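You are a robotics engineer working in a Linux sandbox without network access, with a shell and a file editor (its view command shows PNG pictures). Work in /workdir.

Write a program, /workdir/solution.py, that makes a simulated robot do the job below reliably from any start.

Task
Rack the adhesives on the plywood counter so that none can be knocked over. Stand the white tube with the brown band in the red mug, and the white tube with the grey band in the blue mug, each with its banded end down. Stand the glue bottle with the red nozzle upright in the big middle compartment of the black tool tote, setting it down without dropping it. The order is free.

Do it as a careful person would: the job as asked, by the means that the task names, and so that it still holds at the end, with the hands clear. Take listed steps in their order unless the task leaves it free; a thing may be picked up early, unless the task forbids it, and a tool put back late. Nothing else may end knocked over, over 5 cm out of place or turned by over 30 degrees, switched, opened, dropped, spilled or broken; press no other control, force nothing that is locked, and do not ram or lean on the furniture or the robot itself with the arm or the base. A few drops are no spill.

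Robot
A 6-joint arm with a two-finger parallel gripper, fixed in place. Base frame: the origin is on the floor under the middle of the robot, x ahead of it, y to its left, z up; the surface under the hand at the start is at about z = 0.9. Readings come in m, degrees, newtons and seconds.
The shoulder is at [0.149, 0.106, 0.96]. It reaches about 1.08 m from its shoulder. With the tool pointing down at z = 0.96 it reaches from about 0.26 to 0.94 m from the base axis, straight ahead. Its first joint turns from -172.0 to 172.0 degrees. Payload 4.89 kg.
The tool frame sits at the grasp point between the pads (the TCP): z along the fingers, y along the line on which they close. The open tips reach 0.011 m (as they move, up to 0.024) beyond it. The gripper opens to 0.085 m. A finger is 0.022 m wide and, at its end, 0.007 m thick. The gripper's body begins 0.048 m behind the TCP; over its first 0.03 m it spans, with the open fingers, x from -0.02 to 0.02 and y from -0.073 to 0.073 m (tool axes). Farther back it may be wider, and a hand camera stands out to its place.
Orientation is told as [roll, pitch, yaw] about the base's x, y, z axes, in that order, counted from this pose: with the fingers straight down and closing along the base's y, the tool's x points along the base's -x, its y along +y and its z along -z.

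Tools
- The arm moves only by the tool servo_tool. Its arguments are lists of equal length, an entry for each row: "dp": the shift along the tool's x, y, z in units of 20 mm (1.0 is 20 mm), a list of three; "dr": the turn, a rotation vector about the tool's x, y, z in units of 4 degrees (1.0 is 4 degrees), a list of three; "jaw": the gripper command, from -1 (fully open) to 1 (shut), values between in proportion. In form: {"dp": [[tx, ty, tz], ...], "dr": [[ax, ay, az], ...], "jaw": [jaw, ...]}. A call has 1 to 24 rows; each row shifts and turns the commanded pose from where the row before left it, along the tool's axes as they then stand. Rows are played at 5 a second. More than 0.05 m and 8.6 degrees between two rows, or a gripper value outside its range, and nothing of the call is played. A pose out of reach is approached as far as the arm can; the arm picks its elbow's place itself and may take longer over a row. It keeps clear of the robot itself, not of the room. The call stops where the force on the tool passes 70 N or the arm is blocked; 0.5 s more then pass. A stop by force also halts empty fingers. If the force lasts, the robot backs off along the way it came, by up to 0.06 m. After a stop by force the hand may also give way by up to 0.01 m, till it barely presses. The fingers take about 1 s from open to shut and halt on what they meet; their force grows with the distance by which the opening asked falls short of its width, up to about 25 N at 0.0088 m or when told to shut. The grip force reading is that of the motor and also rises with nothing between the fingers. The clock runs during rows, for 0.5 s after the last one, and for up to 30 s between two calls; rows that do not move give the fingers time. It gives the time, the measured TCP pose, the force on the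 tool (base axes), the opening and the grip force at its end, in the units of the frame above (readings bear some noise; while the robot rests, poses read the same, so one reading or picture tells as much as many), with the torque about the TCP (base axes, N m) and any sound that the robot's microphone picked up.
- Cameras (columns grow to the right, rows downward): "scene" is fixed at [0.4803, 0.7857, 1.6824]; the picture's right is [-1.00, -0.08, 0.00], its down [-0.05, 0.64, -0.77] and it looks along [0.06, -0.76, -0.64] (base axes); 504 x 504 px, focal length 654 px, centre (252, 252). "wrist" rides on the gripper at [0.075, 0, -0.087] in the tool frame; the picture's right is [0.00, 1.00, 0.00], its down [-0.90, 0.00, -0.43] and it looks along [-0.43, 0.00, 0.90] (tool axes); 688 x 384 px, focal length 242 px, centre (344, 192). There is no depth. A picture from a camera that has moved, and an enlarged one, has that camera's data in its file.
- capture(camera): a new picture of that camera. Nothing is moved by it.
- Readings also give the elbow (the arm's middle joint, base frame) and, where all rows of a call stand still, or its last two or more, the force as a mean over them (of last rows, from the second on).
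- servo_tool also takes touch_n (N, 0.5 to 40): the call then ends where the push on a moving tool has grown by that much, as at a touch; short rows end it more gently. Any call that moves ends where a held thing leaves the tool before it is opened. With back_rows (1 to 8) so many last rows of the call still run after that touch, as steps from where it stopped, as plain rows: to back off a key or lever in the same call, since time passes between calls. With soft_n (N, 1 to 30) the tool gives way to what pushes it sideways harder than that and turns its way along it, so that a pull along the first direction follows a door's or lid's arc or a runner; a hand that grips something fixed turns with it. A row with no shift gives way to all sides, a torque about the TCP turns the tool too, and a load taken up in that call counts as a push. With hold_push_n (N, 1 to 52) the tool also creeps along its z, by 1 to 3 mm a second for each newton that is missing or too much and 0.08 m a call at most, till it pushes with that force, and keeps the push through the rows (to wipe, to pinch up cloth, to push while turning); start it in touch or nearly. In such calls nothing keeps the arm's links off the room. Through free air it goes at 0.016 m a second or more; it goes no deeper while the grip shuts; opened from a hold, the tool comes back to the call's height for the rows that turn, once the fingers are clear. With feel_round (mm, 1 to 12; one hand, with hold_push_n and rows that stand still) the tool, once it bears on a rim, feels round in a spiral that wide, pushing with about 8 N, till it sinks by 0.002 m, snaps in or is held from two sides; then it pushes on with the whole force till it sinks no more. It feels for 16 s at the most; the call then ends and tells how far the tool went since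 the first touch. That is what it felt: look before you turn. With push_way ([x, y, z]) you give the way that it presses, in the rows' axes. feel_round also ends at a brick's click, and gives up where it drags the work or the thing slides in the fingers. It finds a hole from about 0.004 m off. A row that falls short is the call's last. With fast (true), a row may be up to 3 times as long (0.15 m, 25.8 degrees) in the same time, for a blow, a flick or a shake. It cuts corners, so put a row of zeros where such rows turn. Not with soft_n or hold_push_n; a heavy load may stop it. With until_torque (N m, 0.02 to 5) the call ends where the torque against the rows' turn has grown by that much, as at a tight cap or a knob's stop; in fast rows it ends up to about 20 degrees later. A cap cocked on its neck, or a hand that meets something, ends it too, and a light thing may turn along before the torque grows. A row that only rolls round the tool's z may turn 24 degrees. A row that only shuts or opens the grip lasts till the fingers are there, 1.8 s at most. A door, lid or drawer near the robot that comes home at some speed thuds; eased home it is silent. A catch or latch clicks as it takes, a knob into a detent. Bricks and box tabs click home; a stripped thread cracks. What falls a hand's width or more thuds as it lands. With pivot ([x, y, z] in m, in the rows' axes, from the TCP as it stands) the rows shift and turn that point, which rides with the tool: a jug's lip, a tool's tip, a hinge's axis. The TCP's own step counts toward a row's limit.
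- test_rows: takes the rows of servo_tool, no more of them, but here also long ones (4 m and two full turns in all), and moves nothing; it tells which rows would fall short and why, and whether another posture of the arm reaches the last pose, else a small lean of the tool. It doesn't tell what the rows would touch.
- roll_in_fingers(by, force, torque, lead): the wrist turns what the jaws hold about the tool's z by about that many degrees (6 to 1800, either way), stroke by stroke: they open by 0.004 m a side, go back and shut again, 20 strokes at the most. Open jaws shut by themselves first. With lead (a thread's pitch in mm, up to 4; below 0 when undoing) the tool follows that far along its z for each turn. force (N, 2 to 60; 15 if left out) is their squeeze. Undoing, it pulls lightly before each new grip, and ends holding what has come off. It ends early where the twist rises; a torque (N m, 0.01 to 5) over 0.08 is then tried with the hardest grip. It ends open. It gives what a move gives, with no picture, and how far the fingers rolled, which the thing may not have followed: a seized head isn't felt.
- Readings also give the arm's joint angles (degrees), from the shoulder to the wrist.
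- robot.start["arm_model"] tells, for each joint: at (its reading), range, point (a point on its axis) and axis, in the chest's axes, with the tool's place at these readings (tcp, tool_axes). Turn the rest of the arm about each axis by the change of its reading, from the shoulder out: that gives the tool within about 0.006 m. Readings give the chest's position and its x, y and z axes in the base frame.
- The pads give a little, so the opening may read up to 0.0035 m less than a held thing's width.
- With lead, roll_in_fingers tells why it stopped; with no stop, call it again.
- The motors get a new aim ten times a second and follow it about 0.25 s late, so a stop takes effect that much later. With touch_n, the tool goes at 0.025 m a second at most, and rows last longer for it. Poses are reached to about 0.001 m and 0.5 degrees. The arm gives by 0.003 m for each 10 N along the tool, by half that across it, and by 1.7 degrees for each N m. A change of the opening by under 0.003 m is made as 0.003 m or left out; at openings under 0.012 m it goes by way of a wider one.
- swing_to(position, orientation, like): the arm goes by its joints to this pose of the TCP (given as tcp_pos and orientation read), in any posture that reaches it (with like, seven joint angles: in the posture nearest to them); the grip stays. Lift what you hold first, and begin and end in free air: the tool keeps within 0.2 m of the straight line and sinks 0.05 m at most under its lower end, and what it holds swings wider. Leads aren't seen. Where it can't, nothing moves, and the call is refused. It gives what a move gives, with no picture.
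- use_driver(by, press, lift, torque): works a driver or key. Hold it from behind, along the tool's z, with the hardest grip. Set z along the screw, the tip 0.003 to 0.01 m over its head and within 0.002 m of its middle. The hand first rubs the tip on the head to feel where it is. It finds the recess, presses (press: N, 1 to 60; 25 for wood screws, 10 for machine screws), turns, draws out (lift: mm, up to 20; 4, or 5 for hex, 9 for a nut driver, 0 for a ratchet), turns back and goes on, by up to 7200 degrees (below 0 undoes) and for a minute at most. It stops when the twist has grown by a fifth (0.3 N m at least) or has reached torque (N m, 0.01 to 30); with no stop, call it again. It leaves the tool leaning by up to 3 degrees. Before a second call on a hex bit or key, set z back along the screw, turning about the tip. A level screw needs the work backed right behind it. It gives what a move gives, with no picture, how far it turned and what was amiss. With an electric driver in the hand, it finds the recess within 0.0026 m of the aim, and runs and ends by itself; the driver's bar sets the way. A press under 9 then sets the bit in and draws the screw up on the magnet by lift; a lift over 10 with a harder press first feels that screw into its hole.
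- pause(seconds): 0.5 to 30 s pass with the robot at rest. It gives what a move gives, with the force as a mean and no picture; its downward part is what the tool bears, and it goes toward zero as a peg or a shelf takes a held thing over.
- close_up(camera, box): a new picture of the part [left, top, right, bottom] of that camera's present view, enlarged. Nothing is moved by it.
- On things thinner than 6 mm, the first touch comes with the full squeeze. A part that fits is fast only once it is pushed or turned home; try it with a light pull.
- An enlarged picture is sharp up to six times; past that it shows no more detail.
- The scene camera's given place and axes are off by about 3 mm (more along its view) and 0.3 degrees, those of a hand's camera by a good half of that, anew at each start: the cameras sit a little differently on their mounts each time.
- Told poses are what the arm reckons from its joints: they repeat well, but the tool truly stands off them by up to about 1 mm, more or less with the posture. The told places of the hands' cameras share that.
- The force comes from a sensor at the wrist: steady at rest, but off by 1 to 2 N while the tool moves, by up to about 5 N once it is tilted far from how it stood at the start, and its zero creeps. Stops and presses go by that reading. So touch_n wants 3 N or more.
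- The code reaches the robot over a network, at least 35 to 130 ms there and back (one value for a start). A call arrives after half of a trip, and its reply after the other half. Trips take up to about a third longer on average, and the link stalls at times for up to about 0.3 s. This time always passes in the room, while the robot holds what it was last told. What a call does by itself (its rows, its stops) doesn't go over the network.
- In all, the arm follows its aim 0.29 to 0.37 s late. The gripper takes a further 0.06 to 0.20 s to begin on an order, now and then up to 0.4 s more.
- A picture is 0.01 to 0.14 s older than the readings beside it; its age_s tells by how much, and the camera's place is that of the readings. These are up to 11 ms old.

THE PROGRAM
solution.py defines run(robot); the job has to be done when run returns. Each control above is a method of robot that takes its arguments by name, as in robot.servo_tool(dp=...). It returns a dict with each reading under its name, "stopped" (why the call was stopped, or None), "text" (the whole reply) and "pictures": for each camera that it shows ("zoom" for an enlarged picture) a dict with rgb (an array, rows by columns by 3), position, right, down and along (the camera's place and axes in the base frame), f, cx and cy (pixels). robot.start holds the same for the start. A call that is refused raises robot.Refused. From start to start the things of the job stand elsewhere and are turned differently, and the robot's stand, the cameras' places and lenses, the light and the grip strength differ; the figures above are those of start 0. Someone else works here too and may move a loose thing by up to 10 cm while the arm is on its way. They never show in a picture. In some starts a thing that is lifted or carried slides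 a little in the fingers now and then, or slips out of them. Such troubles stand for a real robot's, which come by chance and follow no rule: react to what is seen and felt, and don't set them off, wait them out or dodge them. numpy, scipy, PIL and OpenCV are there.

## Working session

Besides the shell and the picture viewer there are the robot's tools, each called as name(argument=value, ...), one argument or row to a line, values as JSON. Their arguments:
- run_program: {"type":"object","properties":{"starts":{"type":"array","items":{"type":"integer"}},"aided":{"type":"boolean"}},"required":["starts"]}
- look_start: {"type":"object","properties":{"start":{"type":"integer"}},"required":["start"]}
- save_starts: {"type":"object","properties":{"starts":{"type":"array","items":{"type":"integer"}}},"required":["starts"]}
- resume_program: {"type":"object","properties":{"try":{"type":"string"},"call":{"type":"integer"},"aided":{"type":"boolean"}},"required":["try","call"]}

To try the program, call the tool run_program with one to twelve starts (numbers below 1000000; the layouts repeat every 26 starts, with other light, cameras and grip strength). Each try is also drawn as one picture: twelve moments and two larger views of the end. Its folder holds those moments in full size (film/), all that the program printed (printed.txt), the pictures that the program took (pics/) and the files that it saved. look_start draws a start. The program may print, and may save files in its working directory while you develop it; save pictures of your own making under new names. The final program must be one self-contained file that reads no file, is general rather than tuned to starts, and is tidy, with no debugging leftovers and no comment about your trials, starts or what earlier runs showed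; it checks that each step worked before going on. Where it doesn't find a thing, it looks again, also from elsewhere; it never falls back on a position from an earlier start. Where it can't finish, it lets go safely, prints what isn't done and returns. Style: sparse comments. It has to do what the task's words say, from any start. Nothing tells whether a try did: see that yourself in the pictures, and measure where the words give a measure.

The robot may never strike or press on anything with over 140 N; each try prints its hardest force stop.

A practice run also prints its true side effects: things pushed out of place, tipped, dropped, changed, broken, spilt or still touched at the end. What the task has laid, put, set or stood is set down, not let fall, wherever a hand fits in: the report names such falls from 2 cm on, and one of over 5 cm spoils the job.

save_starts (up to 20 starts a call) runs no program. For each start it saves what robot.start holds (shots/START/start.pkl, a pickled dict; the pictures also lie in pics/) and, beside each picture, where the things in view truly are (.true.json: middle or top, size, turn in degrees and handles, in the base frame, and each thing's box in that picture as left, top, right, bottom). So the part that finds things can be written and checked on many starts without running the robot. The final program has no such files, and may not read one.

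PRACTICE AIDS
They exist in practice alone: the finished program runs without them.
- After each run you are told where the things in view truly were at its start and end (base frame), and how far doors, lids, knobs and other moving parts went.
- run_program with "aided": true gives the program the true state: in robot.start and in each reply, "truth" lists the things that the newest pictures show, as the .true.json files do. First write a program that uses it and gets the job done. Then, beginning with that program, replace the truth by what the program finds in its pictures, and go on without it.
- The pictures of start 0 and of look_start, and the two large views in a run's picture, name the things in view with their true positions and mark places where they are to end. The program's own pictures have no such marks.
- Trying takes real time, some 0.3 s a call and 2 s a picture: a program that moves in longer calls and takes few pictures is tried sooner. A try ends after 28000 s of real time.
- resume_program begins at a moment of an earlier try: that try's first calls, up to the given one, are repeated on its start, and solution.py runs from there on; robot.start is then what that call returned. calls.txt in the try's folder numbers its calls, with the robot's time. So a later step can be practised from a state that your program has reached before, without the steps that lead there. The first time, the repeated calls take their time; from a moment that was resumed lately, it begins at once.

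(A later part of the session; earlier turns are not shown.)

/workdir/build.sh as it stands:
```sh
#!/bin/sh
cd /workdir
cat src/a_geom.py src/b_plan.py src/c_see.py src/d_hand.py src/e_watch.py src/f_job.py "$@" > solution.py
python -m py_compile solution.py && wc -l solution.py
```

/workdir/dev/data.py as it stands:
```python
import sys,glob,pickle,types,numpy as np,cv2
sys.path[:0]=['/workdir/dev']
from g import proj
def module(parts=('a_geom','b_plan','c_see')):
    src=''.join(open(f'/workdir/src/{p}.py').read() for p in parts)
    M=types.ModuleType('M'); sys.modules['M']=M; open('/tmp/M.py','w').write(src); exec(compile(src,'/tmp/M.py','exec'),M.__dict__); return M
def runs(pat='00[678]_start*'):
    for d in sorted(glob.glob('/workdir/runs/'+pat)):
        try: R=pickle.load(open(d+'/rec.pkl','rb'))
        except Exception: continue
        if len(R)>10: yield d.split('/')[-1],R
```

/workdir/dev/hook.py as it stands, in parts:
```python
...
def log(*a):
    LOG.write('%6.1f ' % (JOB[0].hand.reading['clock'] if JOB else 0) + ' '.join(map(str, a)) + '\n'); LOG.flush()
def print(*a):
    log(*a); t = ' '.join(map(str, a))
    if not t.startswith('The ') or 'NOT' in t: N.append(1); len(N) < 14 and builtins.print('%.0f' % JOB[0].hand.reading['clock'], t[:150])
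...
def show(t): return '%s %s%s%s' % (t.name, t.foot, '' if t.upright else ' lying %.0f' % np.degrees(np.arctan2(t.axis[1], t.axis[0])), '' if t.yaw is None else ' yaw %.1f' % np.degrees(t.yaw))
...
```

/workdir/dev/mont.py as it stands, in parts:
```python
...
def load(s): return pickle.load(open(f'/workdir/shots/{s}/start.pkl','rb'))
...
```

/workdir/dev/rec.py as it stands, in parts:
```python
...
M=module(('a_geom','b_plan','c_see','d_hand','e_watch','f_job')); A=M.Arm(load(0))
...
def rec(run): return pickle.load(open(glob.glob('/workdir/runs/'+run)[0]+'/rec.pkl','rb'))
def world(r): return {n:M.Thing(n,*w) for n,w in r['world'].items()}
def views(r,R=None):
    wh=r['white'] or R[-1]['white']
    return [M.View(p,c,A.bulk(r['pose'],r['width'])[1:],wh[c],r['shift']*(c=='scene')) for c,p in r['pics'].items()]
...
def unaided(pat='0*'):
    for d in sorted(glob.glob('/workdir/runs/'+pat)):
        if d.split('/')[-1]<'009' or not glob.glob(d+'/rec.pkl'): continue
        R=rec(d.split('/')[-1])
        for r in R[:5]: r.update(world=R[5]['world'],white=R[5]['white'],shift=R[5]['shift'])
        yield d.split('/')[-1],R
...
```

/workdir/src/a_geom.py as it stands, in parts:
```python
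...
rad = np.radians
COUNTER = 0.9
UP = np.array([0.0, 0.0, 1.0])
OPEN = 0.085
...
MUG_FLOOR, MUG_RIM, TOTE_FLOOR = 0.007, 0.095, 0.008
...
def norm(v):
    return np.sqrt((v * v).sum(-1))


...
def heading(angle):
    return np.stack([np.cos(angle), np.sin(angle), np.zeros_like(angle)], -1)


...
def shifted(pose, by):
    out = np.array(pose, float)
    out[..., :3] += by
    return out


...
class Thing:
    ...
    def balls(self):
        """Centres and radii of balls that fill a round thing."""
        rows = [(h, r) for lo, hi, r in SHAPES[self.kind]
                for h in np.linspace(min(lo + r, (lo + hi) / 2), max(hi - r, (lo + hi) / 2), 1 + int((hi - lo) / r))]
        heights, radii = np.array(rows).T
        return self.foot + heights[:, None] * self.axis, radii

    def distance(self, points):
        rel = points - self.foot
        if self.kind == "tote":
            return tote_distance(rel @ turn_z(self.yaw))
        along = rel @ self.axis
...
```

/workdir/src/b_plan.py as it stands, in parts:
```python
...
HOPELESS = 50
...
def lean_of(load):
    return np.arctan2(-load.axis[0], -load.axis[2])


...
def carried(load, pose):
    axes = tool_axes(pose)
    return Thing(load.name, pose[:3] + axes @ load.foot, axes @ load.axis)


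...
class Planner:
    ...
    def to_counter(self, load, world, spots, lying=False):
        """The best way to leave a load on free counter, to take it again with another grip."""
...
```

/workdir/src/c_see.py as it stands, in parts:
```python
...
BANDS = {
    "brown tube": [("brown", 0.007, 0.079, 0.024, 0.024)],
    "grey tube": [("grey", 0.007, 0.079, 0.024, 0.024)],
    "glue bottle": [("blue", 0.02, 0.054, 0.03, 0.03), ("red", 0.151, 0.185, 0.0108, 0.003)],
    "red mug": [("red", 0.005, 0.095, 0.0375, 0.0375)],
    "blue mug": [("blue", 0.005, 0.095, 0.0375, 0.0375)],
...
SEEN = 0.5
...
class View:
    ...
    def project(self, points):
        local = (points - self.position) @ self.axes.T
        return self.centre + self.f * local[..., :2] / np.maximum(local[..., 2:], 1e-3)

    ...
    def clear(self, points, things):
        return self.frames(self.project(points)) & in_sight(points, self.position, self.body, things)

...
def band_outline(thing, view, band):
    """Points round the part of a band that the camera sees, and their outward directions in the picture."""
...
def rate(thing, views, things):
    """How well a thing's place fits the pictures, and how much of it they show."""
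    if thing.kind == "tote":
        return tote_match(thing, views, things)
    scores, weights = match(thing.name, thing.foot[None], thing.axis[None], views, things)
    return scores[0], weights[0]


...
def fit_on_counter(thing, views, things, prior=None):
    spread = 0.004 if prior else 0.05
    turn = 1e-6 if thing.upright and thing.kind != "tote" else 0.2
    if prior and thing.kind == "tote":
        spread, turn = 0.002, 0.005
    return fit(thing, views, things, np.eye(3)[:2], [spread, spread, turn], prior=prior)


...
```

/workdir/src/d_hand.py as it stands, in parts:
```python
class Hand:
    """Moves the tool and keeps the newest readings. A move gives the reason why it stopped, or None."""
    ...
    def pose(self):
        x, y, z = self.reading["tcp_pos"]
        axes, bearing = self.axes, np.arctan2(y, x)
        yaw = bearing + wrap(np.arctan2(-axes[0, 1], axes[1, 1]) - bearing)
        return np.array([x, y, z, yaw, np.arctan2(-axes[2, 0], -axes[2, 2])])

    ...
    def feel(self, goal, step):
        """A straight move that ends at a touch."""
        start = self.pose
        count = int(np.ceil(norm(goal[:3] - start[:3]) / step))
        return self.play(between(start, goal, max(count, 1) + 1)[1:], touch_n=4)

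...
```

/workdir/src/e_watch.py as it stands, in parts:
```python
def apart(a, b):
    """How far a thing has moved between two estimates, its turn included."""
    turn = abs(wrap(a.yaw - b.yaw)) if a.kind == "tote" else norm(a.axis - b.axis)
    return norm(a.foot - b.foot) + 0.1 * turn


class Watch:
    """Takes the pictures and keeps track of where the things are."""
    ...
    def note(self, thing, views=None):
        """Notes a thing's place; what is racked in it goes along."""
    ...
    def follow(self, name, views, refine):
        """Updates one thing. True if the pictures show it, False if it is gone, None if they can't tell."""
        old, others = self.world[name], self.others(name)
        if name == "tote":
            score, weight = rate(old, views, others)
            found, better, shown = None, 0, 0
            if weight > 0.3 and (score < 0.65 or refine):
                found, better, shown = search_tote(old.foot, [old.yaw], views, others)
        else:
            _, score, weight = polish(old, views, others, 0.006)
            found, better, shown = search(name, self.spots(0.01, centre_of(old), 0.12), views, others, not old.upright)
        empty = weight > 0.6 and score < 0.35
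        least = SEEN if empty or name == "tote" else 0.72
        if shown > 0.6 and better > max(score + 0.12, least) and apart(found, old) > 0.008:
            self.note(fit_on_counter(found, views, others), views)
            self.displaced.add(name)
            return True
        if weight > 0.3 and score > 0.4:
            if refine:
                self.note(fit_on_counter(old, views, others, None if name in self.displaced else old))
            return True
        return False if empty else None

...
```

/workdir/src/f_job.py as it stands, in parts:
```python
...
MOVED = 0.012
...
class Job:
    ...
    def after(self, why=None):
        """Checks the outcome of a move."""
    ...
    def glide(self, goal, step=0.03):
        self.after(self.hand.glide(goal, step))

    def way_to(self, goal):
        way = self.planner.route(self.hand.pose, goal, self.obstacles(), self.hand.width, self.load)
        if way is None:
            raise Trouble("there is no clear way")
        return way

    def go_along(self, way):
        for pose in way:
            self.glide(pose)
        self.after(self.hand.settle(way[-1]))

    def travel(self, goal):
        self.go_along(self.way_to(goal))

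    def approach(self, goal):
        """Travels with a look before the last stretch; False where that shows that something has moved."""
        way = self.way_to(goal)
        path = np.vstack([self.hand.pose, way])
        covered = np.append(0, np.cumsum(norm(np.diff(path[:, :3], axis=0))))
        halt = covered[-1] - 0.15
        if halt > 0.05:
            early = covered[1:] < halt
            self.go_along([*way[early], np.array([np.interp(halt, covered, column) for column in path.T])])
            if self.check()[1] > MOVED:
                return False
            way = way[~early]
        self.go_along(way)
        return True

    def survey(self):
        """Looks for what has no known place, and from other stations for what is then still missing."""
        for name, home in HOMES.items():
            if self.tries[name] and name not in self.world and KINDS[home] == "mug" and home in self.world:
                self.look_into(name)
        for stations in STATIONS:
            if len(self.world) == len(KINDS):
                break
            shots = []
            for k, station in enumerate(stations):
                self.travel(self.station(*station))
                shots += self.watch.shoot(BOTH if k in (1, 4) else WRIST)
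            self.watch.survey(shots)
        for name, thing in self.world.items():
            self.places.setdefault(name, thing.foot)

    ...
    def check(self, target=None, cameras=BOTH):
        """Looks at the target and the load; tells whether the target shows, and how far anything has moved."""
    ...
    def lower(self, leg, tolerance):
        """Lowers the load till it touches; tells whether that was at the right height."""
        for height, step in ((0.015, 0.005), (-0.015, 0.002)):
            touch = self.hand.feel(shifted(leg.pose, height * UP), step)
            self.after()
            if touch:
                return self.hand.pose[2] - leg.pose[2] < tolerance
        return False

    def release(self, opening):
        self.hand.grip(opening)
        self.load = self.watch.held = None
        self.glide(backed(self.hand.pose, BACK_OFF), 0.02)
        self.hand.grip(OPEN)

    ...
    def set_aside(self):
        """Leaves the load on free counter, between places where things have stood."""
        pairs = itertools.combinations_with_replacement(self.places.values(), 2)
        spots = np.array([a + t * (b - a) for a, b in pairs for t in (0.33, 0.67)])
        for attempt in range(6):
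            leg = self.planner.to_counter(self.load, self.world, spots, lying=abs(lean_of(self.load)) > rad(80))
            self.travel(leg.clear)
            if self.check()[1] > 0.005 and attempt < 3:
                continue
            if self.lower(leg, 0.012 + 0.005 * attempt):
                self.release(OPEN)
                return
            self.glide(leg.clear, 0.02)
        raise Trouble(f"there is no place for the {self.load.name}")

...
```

```bash
cd /workdir; grep -n -v "follow True" runs/014_start1/log.txt | sed -n 12,48p | cut -c1-170; echo; grep -v "follow True" runs/014_start4/log.txt | awk '$1>150 && $1<200' | cut -c1-170; echo;  awk '$1>60 && $1<125' runs/014_start5/log.txt | cut -c1-170; grep survey runs/014_start5/log.txt
```

```text
12:  18.8 INJECT glue bottle [ 0.0126 -0.0939  0.    ]
13:  42.8   shot 5 ['wrist', 'scene'] [ 0.7936 -0.0088  1.1605] [-6.  29.4]
14:  45.8   grip (0.085,) 0.0852 0.0
15:  45.8   shot 6 ['wrist', 'scene'] [0.9049 0.0731 1.1009] [ 4.9 37.4]
16:  45.8 MOVED glue bottle [0.965 0.17  0.9  ]
17:  51.1   grip (0.085,) 0.0852 0.1
18:  51.1   shot 7 ['wrist', 'scene'] [0.9081 0.1215 1.1001] [40.3 37. ]
20:  53.9   shot 8 ['wrist'] [0.9383 0.1463 1.0483] [40.8 36.9]
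22:  56.1   shot 9 ['wrist'] [0.9629 0.168  1.005 ] [40.8 36.9]
24:  59.7   grip (0,) 0.0576 23.8
25:  59.7   shot 10 ['wrist', 'scene'] [0.9624 0.1667 1.0049] [40.5 37.1]
26:  59.7     seen_load (array([-0.3301, -0.    ,  2.4553]), 0.2)
27:  61.8 took glue bottle True lean 37
28:  61.8 INJECT tote [0.0346 0.0663 0.    ]
29:  70.9   shot 11 ['wrist', 'scene'] [0.6767 0.4203 1.2921] [-10.3  36.8]
30:  70.9     seen_load (array([-0.3482, -0.    ,  1.3411]), 0.1)
31:  74.8   shot 12 ['wrist', 'scene'] [0.7349 0.4513 1.1579] [-1.6 36.8]
32:  74.8     seen_load (array([ 38.1951,  -0.    , -61.0211]), 40.2)
33:  74.8 SLID glue bottle [ 38.5252  -0.     -63.4764] lean 77.0
34:  74.8 MOVED tote [0.7754 0.382  0.9   ] yaw 0.8
35:  74.8 Starting over: the glue bottle doesn't go into the tote.
36:  78.2   shot 13 ['wrist', 'scene'] [0.7349 0.4512 1.1579] [-1.6 36.8]
37:  78.2     seen_load (array([-1.1716,  0.    ,  2.7531]), -0.9)
38:  88.3   shot 14 ['wrist', 'scene'] [0.7299 0.0355 1.0425] [-27.1  77.3]
39:  88.3     seen_load (array([-0.8307, -0.    ,  2.2806]), -0.9)
40:  88.3 MOVED blue mug [0.8268 0.1279 0.9   ] yaw 50.0
41:  92.3   shot 15 ['wrist', 'scene'] [0.7291 0.0356 1.0426] [-27.1  77.2]
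42:  92.3     seen_load (array([-0.7501,  0.    ,  2.586 ]), -1.0)
43:  97.9     stop [0.7299 0.0357 1.0244] [-26.8  77.8] 0.0567 [-1.8, 1.6, -2.7] stopped in row 8: the arm was blocked (forearm on something outside); the commanded pose 
44:  97.9   lower False dz 0.0219 gap 0.0018 [0.7299 0.0357 1.0244] [-26.8  77.8]
45: 101.5   shot 16 ['wrist', 'scene'] [0.7289 0.0359 1.0433] [-27.1  76.9]
46: 101.5     seen_load (array([-1.0052,  0.    ,  2.2355]), -0.9)
47: 107.1     stop [0.7296 0.0363 1.024 ] [-26.5  77.5] 0.0567 [-1.6, 1.5, -2.6] stopped in row 9: the arm was blocked (forearm on something outside); the commanded pose 
48: 107.1   lower True dz 0.0215 gap 0.0018 [0.7296 0.0363 1.024 ] [-26.5  77.5]
49: 108.6   grip (0.085,) 0.0852 0.0
50: 111.2   grip (0.085,) 0.0852 0.1
51: 111.2 set aside glue bottle

 152.5   shot 28 ['wrist'] [0.7259 0.0446 1.0482] [-17.1  36.9]
 154.9   shot 29 ['wrist'] [0.758  0.0334 1.0045] [-17.5  37. ]
 157.4   grip (0,) 0.0576 26.1
 157.4   shot 30 ['wrist', 'scene'] [0.7576 0.0336 1.0051] [-17.4  37.1]
 157.4     seen_load (array([-0.8068,  0.    ,  2.0175]), -0.1)
 159.7 took glue bottle True lean 37
 159.7 INJECT tote [ 0.0012 -0.082   0.    ]
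 168.2   shot 31 ['wrist', 'scene'] [0.599  0.2439 1.308 ] [-4.2 37. ]
 168.2     seen_load (array([-0.6661, -0.    ,  1.5917]), -0.1)
 171.4   shot 32 ['wrist', 'scene'] [0.6076 0.2533 1.1581] [-5.2 36.8]
 171.4     seen_load (array([ 32.3317,  -0.    , -38.577 ]), 26.2)
 171.4 SLID glue bottle [ 33.1385  -0.     -40.5945] lean 63.3
 171.4 MOVED tote [0.6777 0.3289 0.9   ] yaw -0.5
 171.4 Starting over: the glue bottle doesn't go into the tote.
 174.4   shot 33 ['wrist', 'scene'] [0.6076 0.2533 1.158 ] [-5.3 36.9]
 174.4     seen_load (array([-1.1208, -0.    ,  1.385 ]), -0.8)
 185.5   shot 34 ['wrist', 'scene'] [0.7627 0.033  1.0447] [-27.1  63.4]
 185.5     seen_load (array([-0.859 , -0.    ,  1.9291]), -0.7)
 190.9     stop [0.7627 0.0321 1.0061] [-27.1  63.4] 0.0572 [0.6, -1.5, -3.4] stopped in row 10: the force on the tool changed by as much as was asked; the commanded pose
 190.9   lower True dz 0.0013 gap 0.0239 [0.7627 0.0321 1.0061] [-27.1  63.4]
 192.4   grip (0.085,) 0.0851 0.1
 194.9   grip (0.085,) 0.0851 0.1
 194.9 set aside glue bottle
 198.1   grip (0.085,) 0.0851 0.0
 198.1   shot 35 ['wrist', 'scene'] [0.6897 0.0554 1.1021] [-17.4  37.1]

  67.4   shot 11 ['wrist', 'scene'] [0.6969 0.2341 1.2962] [-4.5 37.1]
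  67.4     seen_load (array([-0.1171,  0.    ,  3.4461]), -0.1)
  67.4 MOVED tote [0.8286 0.3263 0.9   ] yaw -0.1
  67.4 lookout tote
  71.5   shot 12 ['wrist', 'scene'] [0.6442 0.2485 1.2398] [22.8 36.8]
  71.5     seen_load (array([-0.5932, -0.    ,  1.8441]), -0.0)
  71.5     follow True 0.0006 tote [0.8282 0.3265 0.9   ] yaw -0.2
  74.4   shot 13 ['wrist', 'scene'] [0.6998 0.2876 1.2403] [11.6 37.2]
  74.4     seen_load (array([-0.5882, -0.    ,  2.6271]), -0.1)
  74.4 MOVED brown tube [ 0.4683 -0.2937  0.9   ]
  79.2   shot 14 ['wrist', 'scene'] [0.7553 0.3267 1.1582] [-0.4 36.9]
  79.2     seen_load (array([-0.6306, -0.    ,  1.6296]), -0.0)
  79.2     follow True 0.0003 tote [0.8284 0.3263 0.9   ] yaw -0.2
  91.7     stop [0.7559 0.327  1.0126] [-0.3 36.9] 0.0563 [-1.1, -0.3, -2.9] stopped in row 10: the force on the tool changed by as much as was asked; the commanded pose 
  91.7   lower True dz -0.0002 gap 0.0090 [0.7559 0.327  1.0126] [-0.3 36.9]
  91.7   shot 15 ['wrist', 'scene'] [0.7559 0.327  1.0126] [-0.3 36.9]
  91.7     follow True 0.0003 tote [0.8283 0.3259 0.9   ] yaw -0.2
  94.1   grip (0.074,) 0.0749 0.1
  97.8   grip (0.085,) 0.0851 0.1
  97.8   shot 16 ['wrist', 'scene'] [0.6834 0.3266 1.1072] [-0.3 37.3]
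  97.8 out_of_home glue bottle False
  97.8 INJECT brown tube [0.069  0.0307 0.    ]
 107.6   shot 17 ['wrist', 'scene'] [ 0.564  -0.1153  1.2094] [-25.    6.7]
 107.6 MOVED brown tube [ 0.4715 -0.2557  0.9   ]
 111.5   grip (0.085,) 0.0851 0.1
 111.5   shot 18 ['wrist', 'scene'] [ 0.4717 -0.256   1.2059] [-32.   -0.2]
 111.5     follow True 0.0008 brown tube [ 0.4715 -0.2549  0.9   ]
 114.3   shot 19 ['wrist'] [ 0.4719 -0.2551  1.1395] [-32.   -0.2]
 114.3     follow True 0.0005 brown tube [ 0.471  -0.2548  0.9   ]
 117.5   shot 20 ['wrist'] [ 0.4709 -0.2554  1.0859] [-32.   -0.3]
 117.5     follow True 0.0002 brown tube [ 0.4709 -0.2549  0.9   ]
 119.9   grip (0,) 0.0475 38.1
 119.9   shot 21 ['wrist', 'scene'] [ 0.471  -0.2553  1.0858] [-32.   -0.3]
 119.9     seen_load (array([-1.3123,  0.    , -0.195 ]), -0.6)
 122.1 took brown tube True lean 0
 122.1 INJECT red mug [-0.0537  0.0004  0.    ]
  19.6   survey tote [0.8301 0.3276 0.9   ] yaw -0.0
  19.6   survey blue mug [ 0.9065 -0.09    0.9   ] yaw 120.0
  19.6   survey red mug [ 0.4745 -0.0957  0.9   ] yaw 140.0
  19.6   survey glue bottle [ 1.033  -0.1956  0.9   ]
  19.6   survey grey tube [0.7638 0.0207 0.9   ]
  19.6   survey brown tube [ 0.4721 -0.2551  0.9   ]
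```

```bash
cd /workdir/dev; cat > look1.py <<'EOF'
from rec import *
import sys
rows=[]
for a in sys.argv[1:]:
    run,k=a.split(':'); R=rec(run); r=R[int(k)]
    ims=[cv2.resize(p['rgb'][...,::-1],(int(p['rgb'].shape[1]*384/p['rgb'].shape[0]),384)) for c,p in r['pics'].items()]
    im=np.hstack(ims); im=np.pad(im,((0,0),(0,1072-im.shape[1]),(0,0))); rows.append(im)
cv2.imwrite('a.png',np.vstack(rows))
EOF
python look1.py 014_start1:11 014_start1:12 014_start1:14 014_start4:32
```

```text
(no output)
```

View /workdir/dev/a.png

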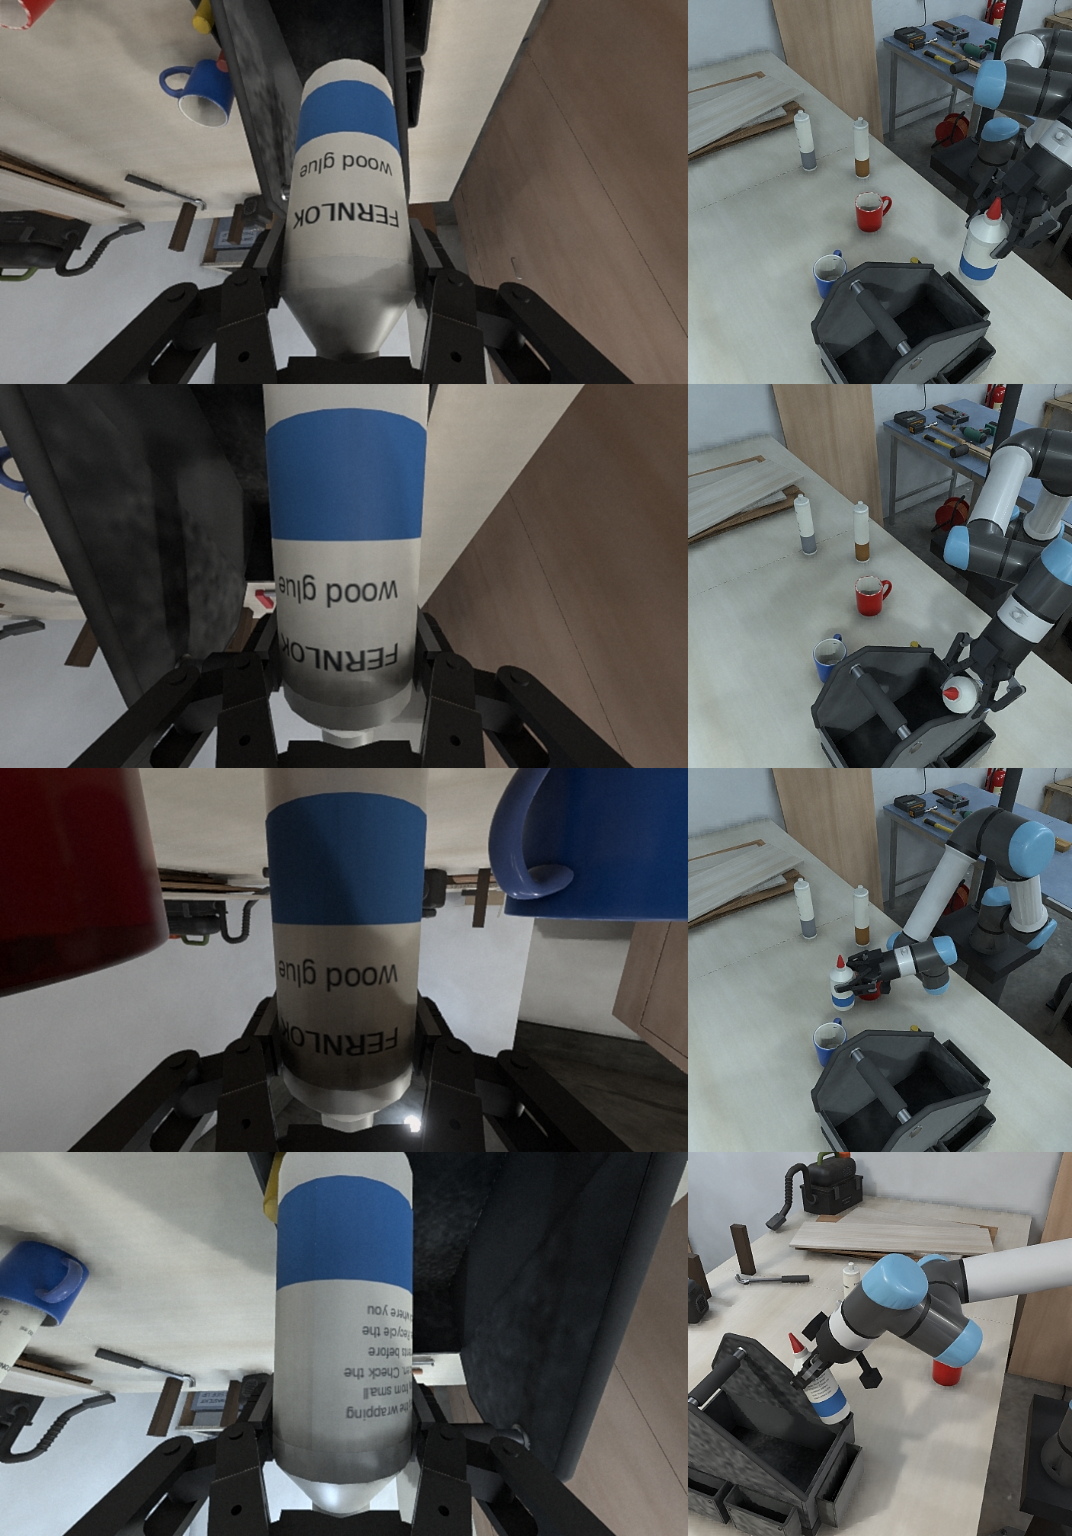

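```bash
cd /workdir/dev; cat > falsemove.py <<'EOF'
from rec import *
import sys
tiles=[]
for a in sys.argv[1:]:
    run,k,name=a.split(':'); R=rec(run); r=R[int(k)]; W=world(r); W2=world(R[int(k)+1]); V=views(r,R)
    o=[t for t in W.values() if t.name!=name]
    for v in V:
        print(v.camera,[np.round(M.rate(t,[v],o),2) for t in (W[name],W2[name])], W[name].foot, W2[name].foot)
        im=(np.clip(v.rgb*0.7,0,1)*255).astype(np.uint8)[...,::-1].copy(); S=5
        c=v.project(W[name].foot+0.05*M.UP); c=np.clip(c,40,v.size-40).astype(int)
        im=cv2.resize(im[c[1]-40:c[1]+40,c[0]-40:c[0]+40],None,fx=S,fy=S,interpolation=cv2.INTER_CUBIC)
        for t,col in((W[name],(0,255,0)),(W2[name],(0,0,255))):
            p=M.band_outline(t,v,M.BANDS[name][0])[0]
            for u,ok in zip((v.project(p)-c+40.5)*S,v.clear(p,o)): cv2.circle(im,tuple(u.astype(int).tolist()),2 if ok else 0,col,-1)
        tiles.append(im)
cv2.imwrite('a.png',np.hstack(tiles))
EOF
python falsemove.py "014_start5:13:brown tube"; grep -n "MOVED red" ../runs/014_start3/log.txt; grep -B3 "MOVED red" ../runs/014_start3/log.txt | tail -4
```

```text
wrist [array([0., 0.]), array([0., 0.])] [ 0.473 -0.26   0.9  ] [ 0.468 -0.294  0.9  ]
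scene [array([0.65, 0.93]), array([0.62, 0.93])] [ 0.473 -0.26   0.9  ] [ 0.468 -0.294  0.9  ]
31:  61.1 MOVED red mug [ 0.3624 -0.1596  0.9   ] yaw 90.0
115: 204.5 MOVED red mug [ 0.36   -0.1508  0.9   ] yaw 10.0
 204.5   lower True dz -0.0001 gap 0.0623 [0.8598 0.083  1.092 ] [ 8.  19.9]
 204.5   shot 37 ['wrist', 'scene'] [0.8598 0.083  1.092 ] [ 8.  19.9]
 204.5     follow True 0.0009 blue mug [0.8594 0.0835 0.9   ] yaw 340.0
 204.5 MOVED red mug [ 0.36   -0.1508  0.9   ] yaw 10.0
```

View /workdir/dev/a.png

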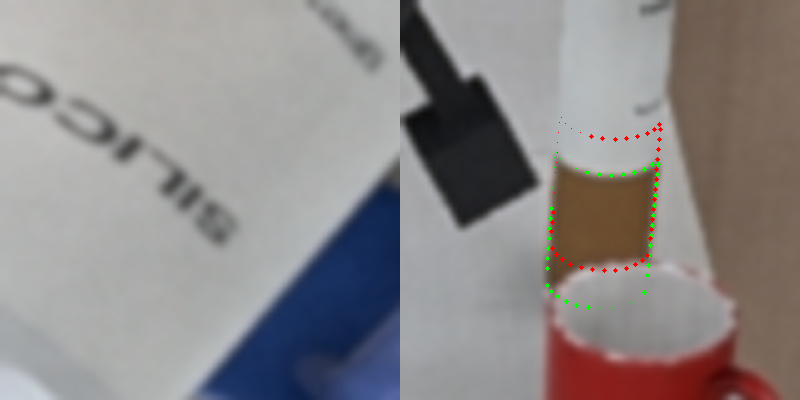

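```bash
cd /workdir; ls dev; python - <<'EOF'
def sub(path, old, new, count=1):
    s = open(path).read()
    assert s.count(old) >= 1, (path, old)
    open(path, 'w').write(s.replace(old, new, count))
sub('src/a_geom.py', """        heights, radii = np.array(rows).T
        return self.foot + heights[:, None] * self.axis, radii
""", """        heights, radii = np.array(rows).T
        centres = self.foot + heights[:, None] * self.axis
        if self.kind == "mug":
            rim = self.foot + 0.026 * heading(rad(np.arange(0, 360, 45))) + (MUG_RIM - 0.009) * UP
            return np.vstack([centres, rim]), np.append(radii, [0.015] * len(rim))
        return centres, radii
""")
sub('src/e_watch.py', """        least = SEEN if empty or name == "tote" else 0.72
        if shown > 0.6 and better > max(score + 0.12, least) and apart(found, old) > 0.008:
            self.note(fit_on_counter(found, views, others), views)
            self.displaced.add(name)
            return True
""", """        least = max(SEEN if empty or name == "tote" else 0.72, score + (0.12 if refine else 0.2))
        if shown > 0.6 and better > least:
            fitted = fit_on_counter(found, views, others)
            found = fitted if rate(fitted, views, others)[0] > better - 0.12 else found
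            if apart(found, old) > 0.008:
                self.note(found, views)
                self.displaced.add(name)
                return True
""")
sub('src/d_hand.py', '''        """A straight move that ends at a touch."""''', '''        """A straight move that ends where the tool touches something."""''')
p = 'src/f_job.py'
sub(p, """            if touch:
                return self.hand.pose[2] - leg.pose[2] < tolerance
""", """            if stop:
                return "blocked" not in stop and self.hand.pose[2] - leg.pose[2] < tolerance
""")
sub(p, "            touch = self.hand.feel(", "            stop = self.hand.feel(")
sub(p, """        pairs = itertools.combinations_with_replacement(self.places.values(), 2)
        spots = np.array([a + t * (b - a) for a, b in pairs for t in (0.33, 0.67)])
        for attempt in range(6):
            leg = self.planner.to_counter(self.load, self.world, spots, lying=abs(lean_of(self.load)) > rad(80))
            self.travel(leg.clear)
            if self.check()[1] > 0.005 and attempt < 3:
                continue
            if self.lower(leg, 0.012 + 0.005 * attempt):
                self.release(OPEN)
                return
            self.glide(leg.clear, 0.02)
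""", """        pairs = itertools.combinations(self.places.values(), 2)
        spots = np.array([a + t * (b - a) for a, b in pairs for t in (0, 0.25, 0.5, 0.75, 1)])
        for attempt in range(6):
            leg = self.planner.to_counter(self.load, self.world, spots)
            if leg.cost >= HOPELESS:
                leg = self.planner.to_counter(self.load, self.world, spots, lying=True)
            self.travel(leg.clear)
            if self.check()[1] > 0.005 and attempt < 3:
                continue
            if self.lower(leg, 0.012 + 0.004 * attempt):
                self.release(OPEN)
                return
            self.glide(leg.clear, 0.02)
            spots = spots[norm((spots - self.world[self.load.name].foot)[:, :2]) > 0.03]
""")
EOF
cat > dev/track_test.py <<'EOF'
from rec import *
import sys, collections
part=int(sys.argv[1]); pat=sys.argv[2]
class H: pass
rng=np.random.default_rng(part); C=collections.Counter(); errs=[]
for i,(name,R) in enumerate(unaided(pat)):
    if i%2!=part: continue
    for k,r in enumerate(R):
        if k<5: continue
        w=M.Watch.__new__(M.Watch); w.arm=A; w.decoys=[]; w.counter=np.array([[.15,-1.2],[1.3,-1.2],[1.3,.6],[.15,.6]])
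        V=views(r,R)
        for n in r['world']:
            if n in r['racked'] or (r['load'] and r['load'][0]==n): continue
            for off in (0,1):
                w.world=world(r); w.racked=set(r['racked']); w.displaced=set(); true=w.world[n]
                if off:
                    if rng.random()>.25: continue
                    w.note(M.replace(true,foot=true.foot+rng.uniform(.02,.1)*M.heading(rng.uniform(0,6.28))))
                old=w.world[n]; res=w.follow(n,V,False); e=M.apart(w.world[n],true)
                if not off:
                    C['still',res,e>0]+=1
                    if e>0 or res is False: print(name,k,n,res,'%.3f'%e)
                else:
                    C['moved',true.kind,res,w.world[n] is not old]+=1
                    if w.world[n] is not old: errs.append(e)
print(sorted(C.items(),key=str)); print(np.percentile(errs,[50,90,95,99,100]))
EOF
cd dev; (time python track_test.py 0 '013*' > t0.txt) 2>&1 | grep real & python track_test.py 1 '013*' > t1.txt; wait; cat t0.txt t1.txt
```

```text
a.png
aided_main.py
b.png
bias_test.py
col.py
data.py
expo.py
falsemove.py
fault_move.py
filled.py
g.py
grey.py
hand_test.py
hook.py
hull.py
lib0.py
look1.py
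m0.png
m12.png
m16.png
m20.png
m24.png
m4.png
m8.png
mast.py
mont.py
plan_test.py
probe.py
rec.py
see_test.py
side_test.py
src_v1
survey_test.py
track_rep.py
track_test.py
world.py
real	1m4.079s
[(('moved', 'bottle', False, False), 2), (('moved', 'bottle', None, False), 1), (('moved', 'bottle', True, True), 27), (('moved', 'mug', False, False), 2), (('moved', 'mug', None, False), 15), (('moved', 'mug', True, True), 42), (('moved', 'tote', None, False), 12), (('moved', 'tote', True, True), 21), (('moved', 'tube', None, False), 4), (('moved', 'tube', True, True), 19), (('still', None, np.False_), 110), (('still', True, np.False_), 471)]
[0.002 0.005 0.006 0.01  0.016]
013_start107 6 tote False 0.000
[(('moved', 'bottle', None, False), 2), (('moved', 'bottle', True, True), 14), (('moved', 'mug', False, False), 2), (('moved', 'mug', None, False), 21), (('moved', 'mug', True, False), 2), (('moved', 'mug', True, True), 50), (('moved', 'tote', False, False), 2), (('moved', 'tote', None, False), 10), (('moved', 'tote', True, True), 20), (('moved', 'tube', None, False), 8), (('moved', 'tube', True, False), 1), (('moved', 'tube', True, True), 17), (('still', False, np.False_), 1), (('still', None, np.False_), 111), (('still', True, np.False_), 467)]
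[0.003 0.01  0.015 0.026 0.036]
```

```bash
cd /workdir; python - <<'EOF'
s=open('src/f_job.py').read()
a=s.index('    def approach(self, goal):'); b=s.index('    def survey(self):')
s=s[:a]+'''    def approach(self, goal):
        """Travels with looks on the last stretch; False where they show that something has moved."""
        path = np.vstack([self.hand.pose, self.way_to(goal)])
        covered = np.append(0, np.cumsum(norm(np.diff(path, axis=0) * [1, 1, 1, 0.05, 0.05]) + 1e-6))
        done = 0
        for halt in covered[-1] - np.array([0.2, 0.09]):
            if halt > done + 0.05:
                corners = path[(covered > done) & (covered < halt)]
                self.go_along([*corners, np.array([np.interp(halt, covered, column) for column in path.T])])
                if self.check()[1] > MOVED:
                    return False
                done = halt
        self.go_along(path[covered > done])
        return True

'''+s[b:]
open('src/f_job.py','w').write(s)
EOF
cat > dev/fault_slip.py <<'EOF'


# ---- development only: the fingers lose the thing once, at a chosen stage
RNG = []; ST = dict(armed=None, left=1, takes=0)
def rng():
    if not RNG: RNG.append(np.random.default_rng(int(abs(sum(JOB[0].world['tote'].foot)) * 1e6))); ST['which'] = int(RNG[0].integers(0, 3))
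    return RNG[0]
def drop(j, tag):
    t = carried(j.load, j.hand.pose); builtins.print('DROP', tag, t.name, 'h %.3f' % (t.foot[2] - COUNTER), end='; '); log('DROP', tag, show(t))
    r = j.hand.robot; z = [[0, 0, 0]]; ST['left'] -= 1
    r.servo_tool(dp=z * 5, dr=z * 5, jaw=[1 - 2 * (j.hand.width + 0.012) / OPEN] * 5)
    j.hand.reading = r.servo_tool(dp=z, dr=z, jaw=[1.0]); j.after()
_take, _app, _feel = Job.take, Job.approach, Hand.feel
def take(j, name):
    rng(); r = _take(j, name); ST['armed'] = ST['left'] and ST['takes'] == ST['which']; ST['takes'] += 1
    if ST['armed'] and MODE == 'lift':
        j.glide(shifted(j.hand.pose, rng().uniform(0, HIGH) * UP)); drop(j, MODE)
    return r
def feel(h, goal, step):
    j = JOB[0]
    if j.load and ST['armed'] and ST['left'] and MODE == 'lower':
        j.glide(shifted(goal, rng().uniform(0.02, 0.07) * UP), 0.01); drop(j, MODE)
    return _feel(h, goal, step)
Job.take, Hand.feel = take, feel
EOF
printf "MODE, HIGH = 'lift', 0.07\n" > dev/mode.py; ./build.sh dev/hook.py dev/fault_slip.py dev/mode.py
```

```text
1584 solution.py
```

run_program(
  starts=[6,7,8,9,10,11],
  aided=true,
)

```text
start 6: the program ran to its end; ended at 232 s after 162 calls; force stops 0; side effects: none; picture: runs/015_start6/film.png
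truly, at the start (base frame, m): panel bond cartridge middle [0.622, -0.183, 1.014], turned -88.0 degrees; mug middle [0.517, -0.011, 0.947], turned -85.0 degrees; silicone cartridge middle [0.988, -0.12, 1.014], turned -84.0 degrees; mug middle [0.804, 0.002, 0.947], turned 159.0 degrees; glue bottle middle [0.991, -0.05, 0.992], turned 3.0 degrees; nut driver middle [0.73, 0.169, 0.983], turned 0.0 degrees; nut driver middle [0.77, 0.169, 0.987], turned 0.0 degrees
truly, at the end (base frame, m): panel bond cartridge middle [0.515, 0.009, 1.021], turned -69.0 degrees; mug middle [0.517, -0.011, 0.947], turned -85.0 degrees; silicone cartridge middle [0.819, -0.005, 1.021], turned -24.0 degrees; mug middle [0.804, 0.002, 0.947], turned 159.0 degrees; glue bottle middle [0.755, 0.281, 1.0], turned -24.0 degrees
DROP lift grey tube h 0.055; 109 Starting over: the grey tube slipped.
111 SLID grey tube [17.1158 -0.      0.8259] lean 43.2
126 set aside grey tube
MOVED grey tube 0.014;

start 7: the program ran to its end; ended at 253 s after 179 calls; force stops 0; side effects: none; picture: runs/015_start7/film.png
truly, at the start (base frame, m): panel bond cartridge middle [0.466, -0.341, 1.014], turned -154.0 degrees; mug middle [0.486, 0.152, 0.947], turned 60.0 degrees; silicone cartridge middle [0.753, -0.347, 1.014], turned -66.0 degrees; mug middle [0.634, -0.119, 0.947], turned 0.0 degrees; glue bottle middle [0.946, 0.1, 0.992], turned 0.0 degrees; tool tote top [0.755, 0.329, 0.908], turned 0.0 degrees
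truly, at the end (base frame, m): panel bond cartridge middle [0.479, 0.138, 1.021], turned -95.0 degrees; mug middle [0.486, 0.152, 0.947], turned 60.0 degrees; silicone cartridge middle [0.616, -0.12, 1.021], turned -48.0 degrees; mug middle [0.634, -0.119, 0.947], turned 0.0 degrees; glue bottle middle [0.705, 0.329, 1.0], turned -16.0 degrees; tool tote top [0.755, 0.329, 0.908], turned 0.0 degrees
truly, parts that move: first clamp jaw slides from 0 (shut) to 70 (open) mm: 0 at the start, 0 to 0 on the way, 0 at the end; first clamp pad slides from 0 (shut) to 12 (open) mm: 0 at the start, 0 to 0 on the way, 0 at the end
DROP lift grey tube h 0.079; 167 Starting over: the grey tube slipped.

start 8: the program ran to its end; ended at 210 s after 145 calls; force stops 0; side effects: glue bottle tipped; glue bottle was dropped, not set down; picture: runs/015_start8/film.png
truly, at the start (base frame, m): panel bond cartridge middle [0.494, -0.127, 1.014], turned -48.0 degrees; mug middle [0.518, 0.026, 0.947], turned -116.0 degrees; silicone cartridge middle [0.806, -0.271, 1.014], turned -89.0 degrees; mug middle [0.847, -0.114, 0.947], turned 114.0 degrees; glue bottle middle [1.005, 0.06, 0.992], turned -115.0 degrees; tool tote top [0.755, 0.329, 0.908], turned 0.0 degrees
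truly, at the end (base frame, m): panel bond cartridge middle [0.528, 0.041, 1.021], turned -27.0 degrees; mug middle [0.518, 0.026, 0.947], turned -116.0 degrees; silicone cartridge middle [0.852, -0.129, 1.021], turned -79.0 degrees; mug middle [0.847, -0.114, 0.947], turned 114.0 degrees; glue bottle middle [1.056, 0.173, 0.929], turned 155.0 degrees; tool tote top [0.755, 0.329, 0.908], turned 0.0 degrees
truly, parts that move: first clamp jaw slides from 0 (shut) to 70 (open) mm: 0 at the start, 0 to 0 on the way, 0 at the end; first clamp pad slides from 0 (shut) to 12 (open) mm: 0 at the start, 0 to 0 on the way, 0 at the end
DROP lift glue bottle h 0.085; 104 Starting over: the glue bottle slipped.
187 Starting over: there is no way to take the glue bottle.
190 Starting over: there is no way to take the glue bottle.
194 Starting over: there is no way to take the glue bottle.
197 Starting over: there is no way to take the glue bottle.
201 Starting over: there is no way to take the glue bottle.
210 The glue bottle is NOT in the tote.

start 9: the program ran to its end; ended at 257 s after 174 calls; force stops 0; side effects: none; picture: runs/015_start9/film.png
truly, at the start (base frame, m): panel bond cartridge middle [0.622, -0.336, 1.014], turned 2.0 degrees; mug middle [0.446, 0.237, 0.947], turned -170.0 degrees; silicone cartridge middle [0.754, 0.001, 1.014], turned -20.0 degrees; mug middle [0.886, -0.131, 0.947], turned -145.0 degrees; glue bottle middle [1.032, -0.115, 0.992], turned -109.0 degrees; nut driver middle [0.68, 0.269, 0.983], turned 0.0 degrees
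truly, at the end (base frame, m): panel bond cartridge middle [0.464, 0.243, 1.021], turned 64.0 degrees; mug middle [0.446, 0.237, 0.947], turned -170.0 degrees; silicone cartridge middle [0.9, -0.121, 1.021], turned -28.0 degrees; mug middle [0.886, -0.131, 0.947], turned -145.0 degrees; glue bottle middle [0.707, 0.377, 1.0], turned -143.0 degrees
DROP lift grey tube h 0.087; 170 Starting over: the grey tube slipped.

start 10: the program ran to its end; ended at 235 s after 161 calls; force stops 0; side effects: none; picture: runs/015_start10/film.png
truly, at the start (base frame, m): panel bond cartridge middle [0.404, 0.046, 1.014], turned 10.0 degrees; mug middle [0.509, -0.138, 0.947], turned -14.0 degrees; silicone cartridge middle [0.769, -0.104, 1.014], turned 162.0 degrees; mug middle [0.726, 0.064, 0.947], turned -104.0 degrees; glue bottle middle [0.918, -0.131, 0.992], turned -145.0 degrees
truly, at the end (base frame, m): panel bond cartridge middle [0.492, -0.134, 1.021], turned -15.0 degrees; mug middle [0.509, -0.138, 0.947], turned -14.0 degrees; silicone cartridge middle [0.73, 0.082, 1.021], turned 173.0 degrees; mug middle [0.726, 0.064, 0.947], turned -104.0 degrees; glue bottle middle [0.707, 0.427, 1.0], turned -136.0 degrees
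DROP lift grey tube h 0.047; 65 Starting over: the grey tube slipped.
67 SLID grey tube [ 0.0944  0.     13.1529] lean 0.1
81 set aside grey tube

start 11: the program ran to its end; ended at 196 s after 137 calls; force stops 0; side effects: none; picture: runs/015_start11/film.png
truly, at the start (base frame, m): panel bond cartridge middle [0.389, -0.165, 1.014], turned -69.0 degrees; mug middle [0.354, 0.016, 0.947], turned -54.0 degrees; silicone cartridge middle [0.815, -0.194, 1.014], turned -154.0 degrees; mug middle [0.895, -0.074, 0.947], turned -16.0 degrees; glue bottle middle [0.717, -0.161, 0.992], turned -124.0 degrees; tool tote top [0.655, 0.379, 0.908], turned 0.0 degrees
truly, at the end (base frame, m): panel bond cartridge middle [0.345, 0.033, 1.021], turned -35.0 degrees; mug middle [0.354, 0.016, 0.947], turned -54.0 degrees; silicone cartridge middle [0.878, -0.069, 1.021], turned -145.0 degrees; mug middle [0.895, -0.074, 0.947], turned -16.0 degrees; glue bottle middle [0.608, 0.379, 1.0], turned -110.0 degrees; tool tote top [0.655, 0.379, 0.908], turned 0.0 degrees
DROP lift brown tube h 0.029; 64 SLID brown tube [ 0.8253  0.     30.3142] lean 0.3
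```

```bash
cd /workdir; grep survey runs/015_start8/log.txt | tail -6; grep "survey grey" runs/015_start7/log.txt runs/015_start9/log.txt; grep -h took runs/015_start[79]/log.txt; python -c "
import pickle;s=pickle.load(open('shots/0/start.pkl','rb'));print(s['arm_model']['range'])"
```

```text
 130.9   survey tote [0.7752 0.3303 0.9   ] yaw 0.1
 130.9   survey blue mug [ 0.8503 -0.1254  0.9   ] yaw 110.0
 130.9   survey red mug [0.5273 0.0462 0.9   ] yaw 240.0
 130.9   survey grey tube [ 0.8059 -0.2662  0.9   ]
 130.9   survey brown tube [0.5284 0.0449 0.9071]
 130.9   survey glue bottle [1.0031 0.0943 0.93  ] lying 60
runs/015_start7/log.txt:  16.5   survey grey tube [ 0.7516 -0.347   0.9   ]
runs/015_start7/log.txt: 197.5   survey grey tube [ 0.7445 -0.3424  0.9   ]
runs/015_start9/log.txt:  15.0   survey grey tube [0.754  0.0012 0.9   ]
runs/015_start9/log.txt: 195.6   survey grey tube [0.7462 0.0017 0.9   ]
  55.8 took glue bottle True lean 37
 113.8 took brown tube True lean 0
 161.3 took grey tube True lean 10
 220.4 took grey tube True lean 10
  54.7 took glue bottle True lean 37
 115.7 took brown tube True lean 0
 164.7 took grey tube True lean 20
 223.8 took grey tube True lean 20
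[[-170.0, 170.0], [-95.0, 112.0], [0.0, 0.0], [2.0, 164.0], [-66.0, 273.0], [-170.0, 170.0], [-175.0, 175.0]]
```

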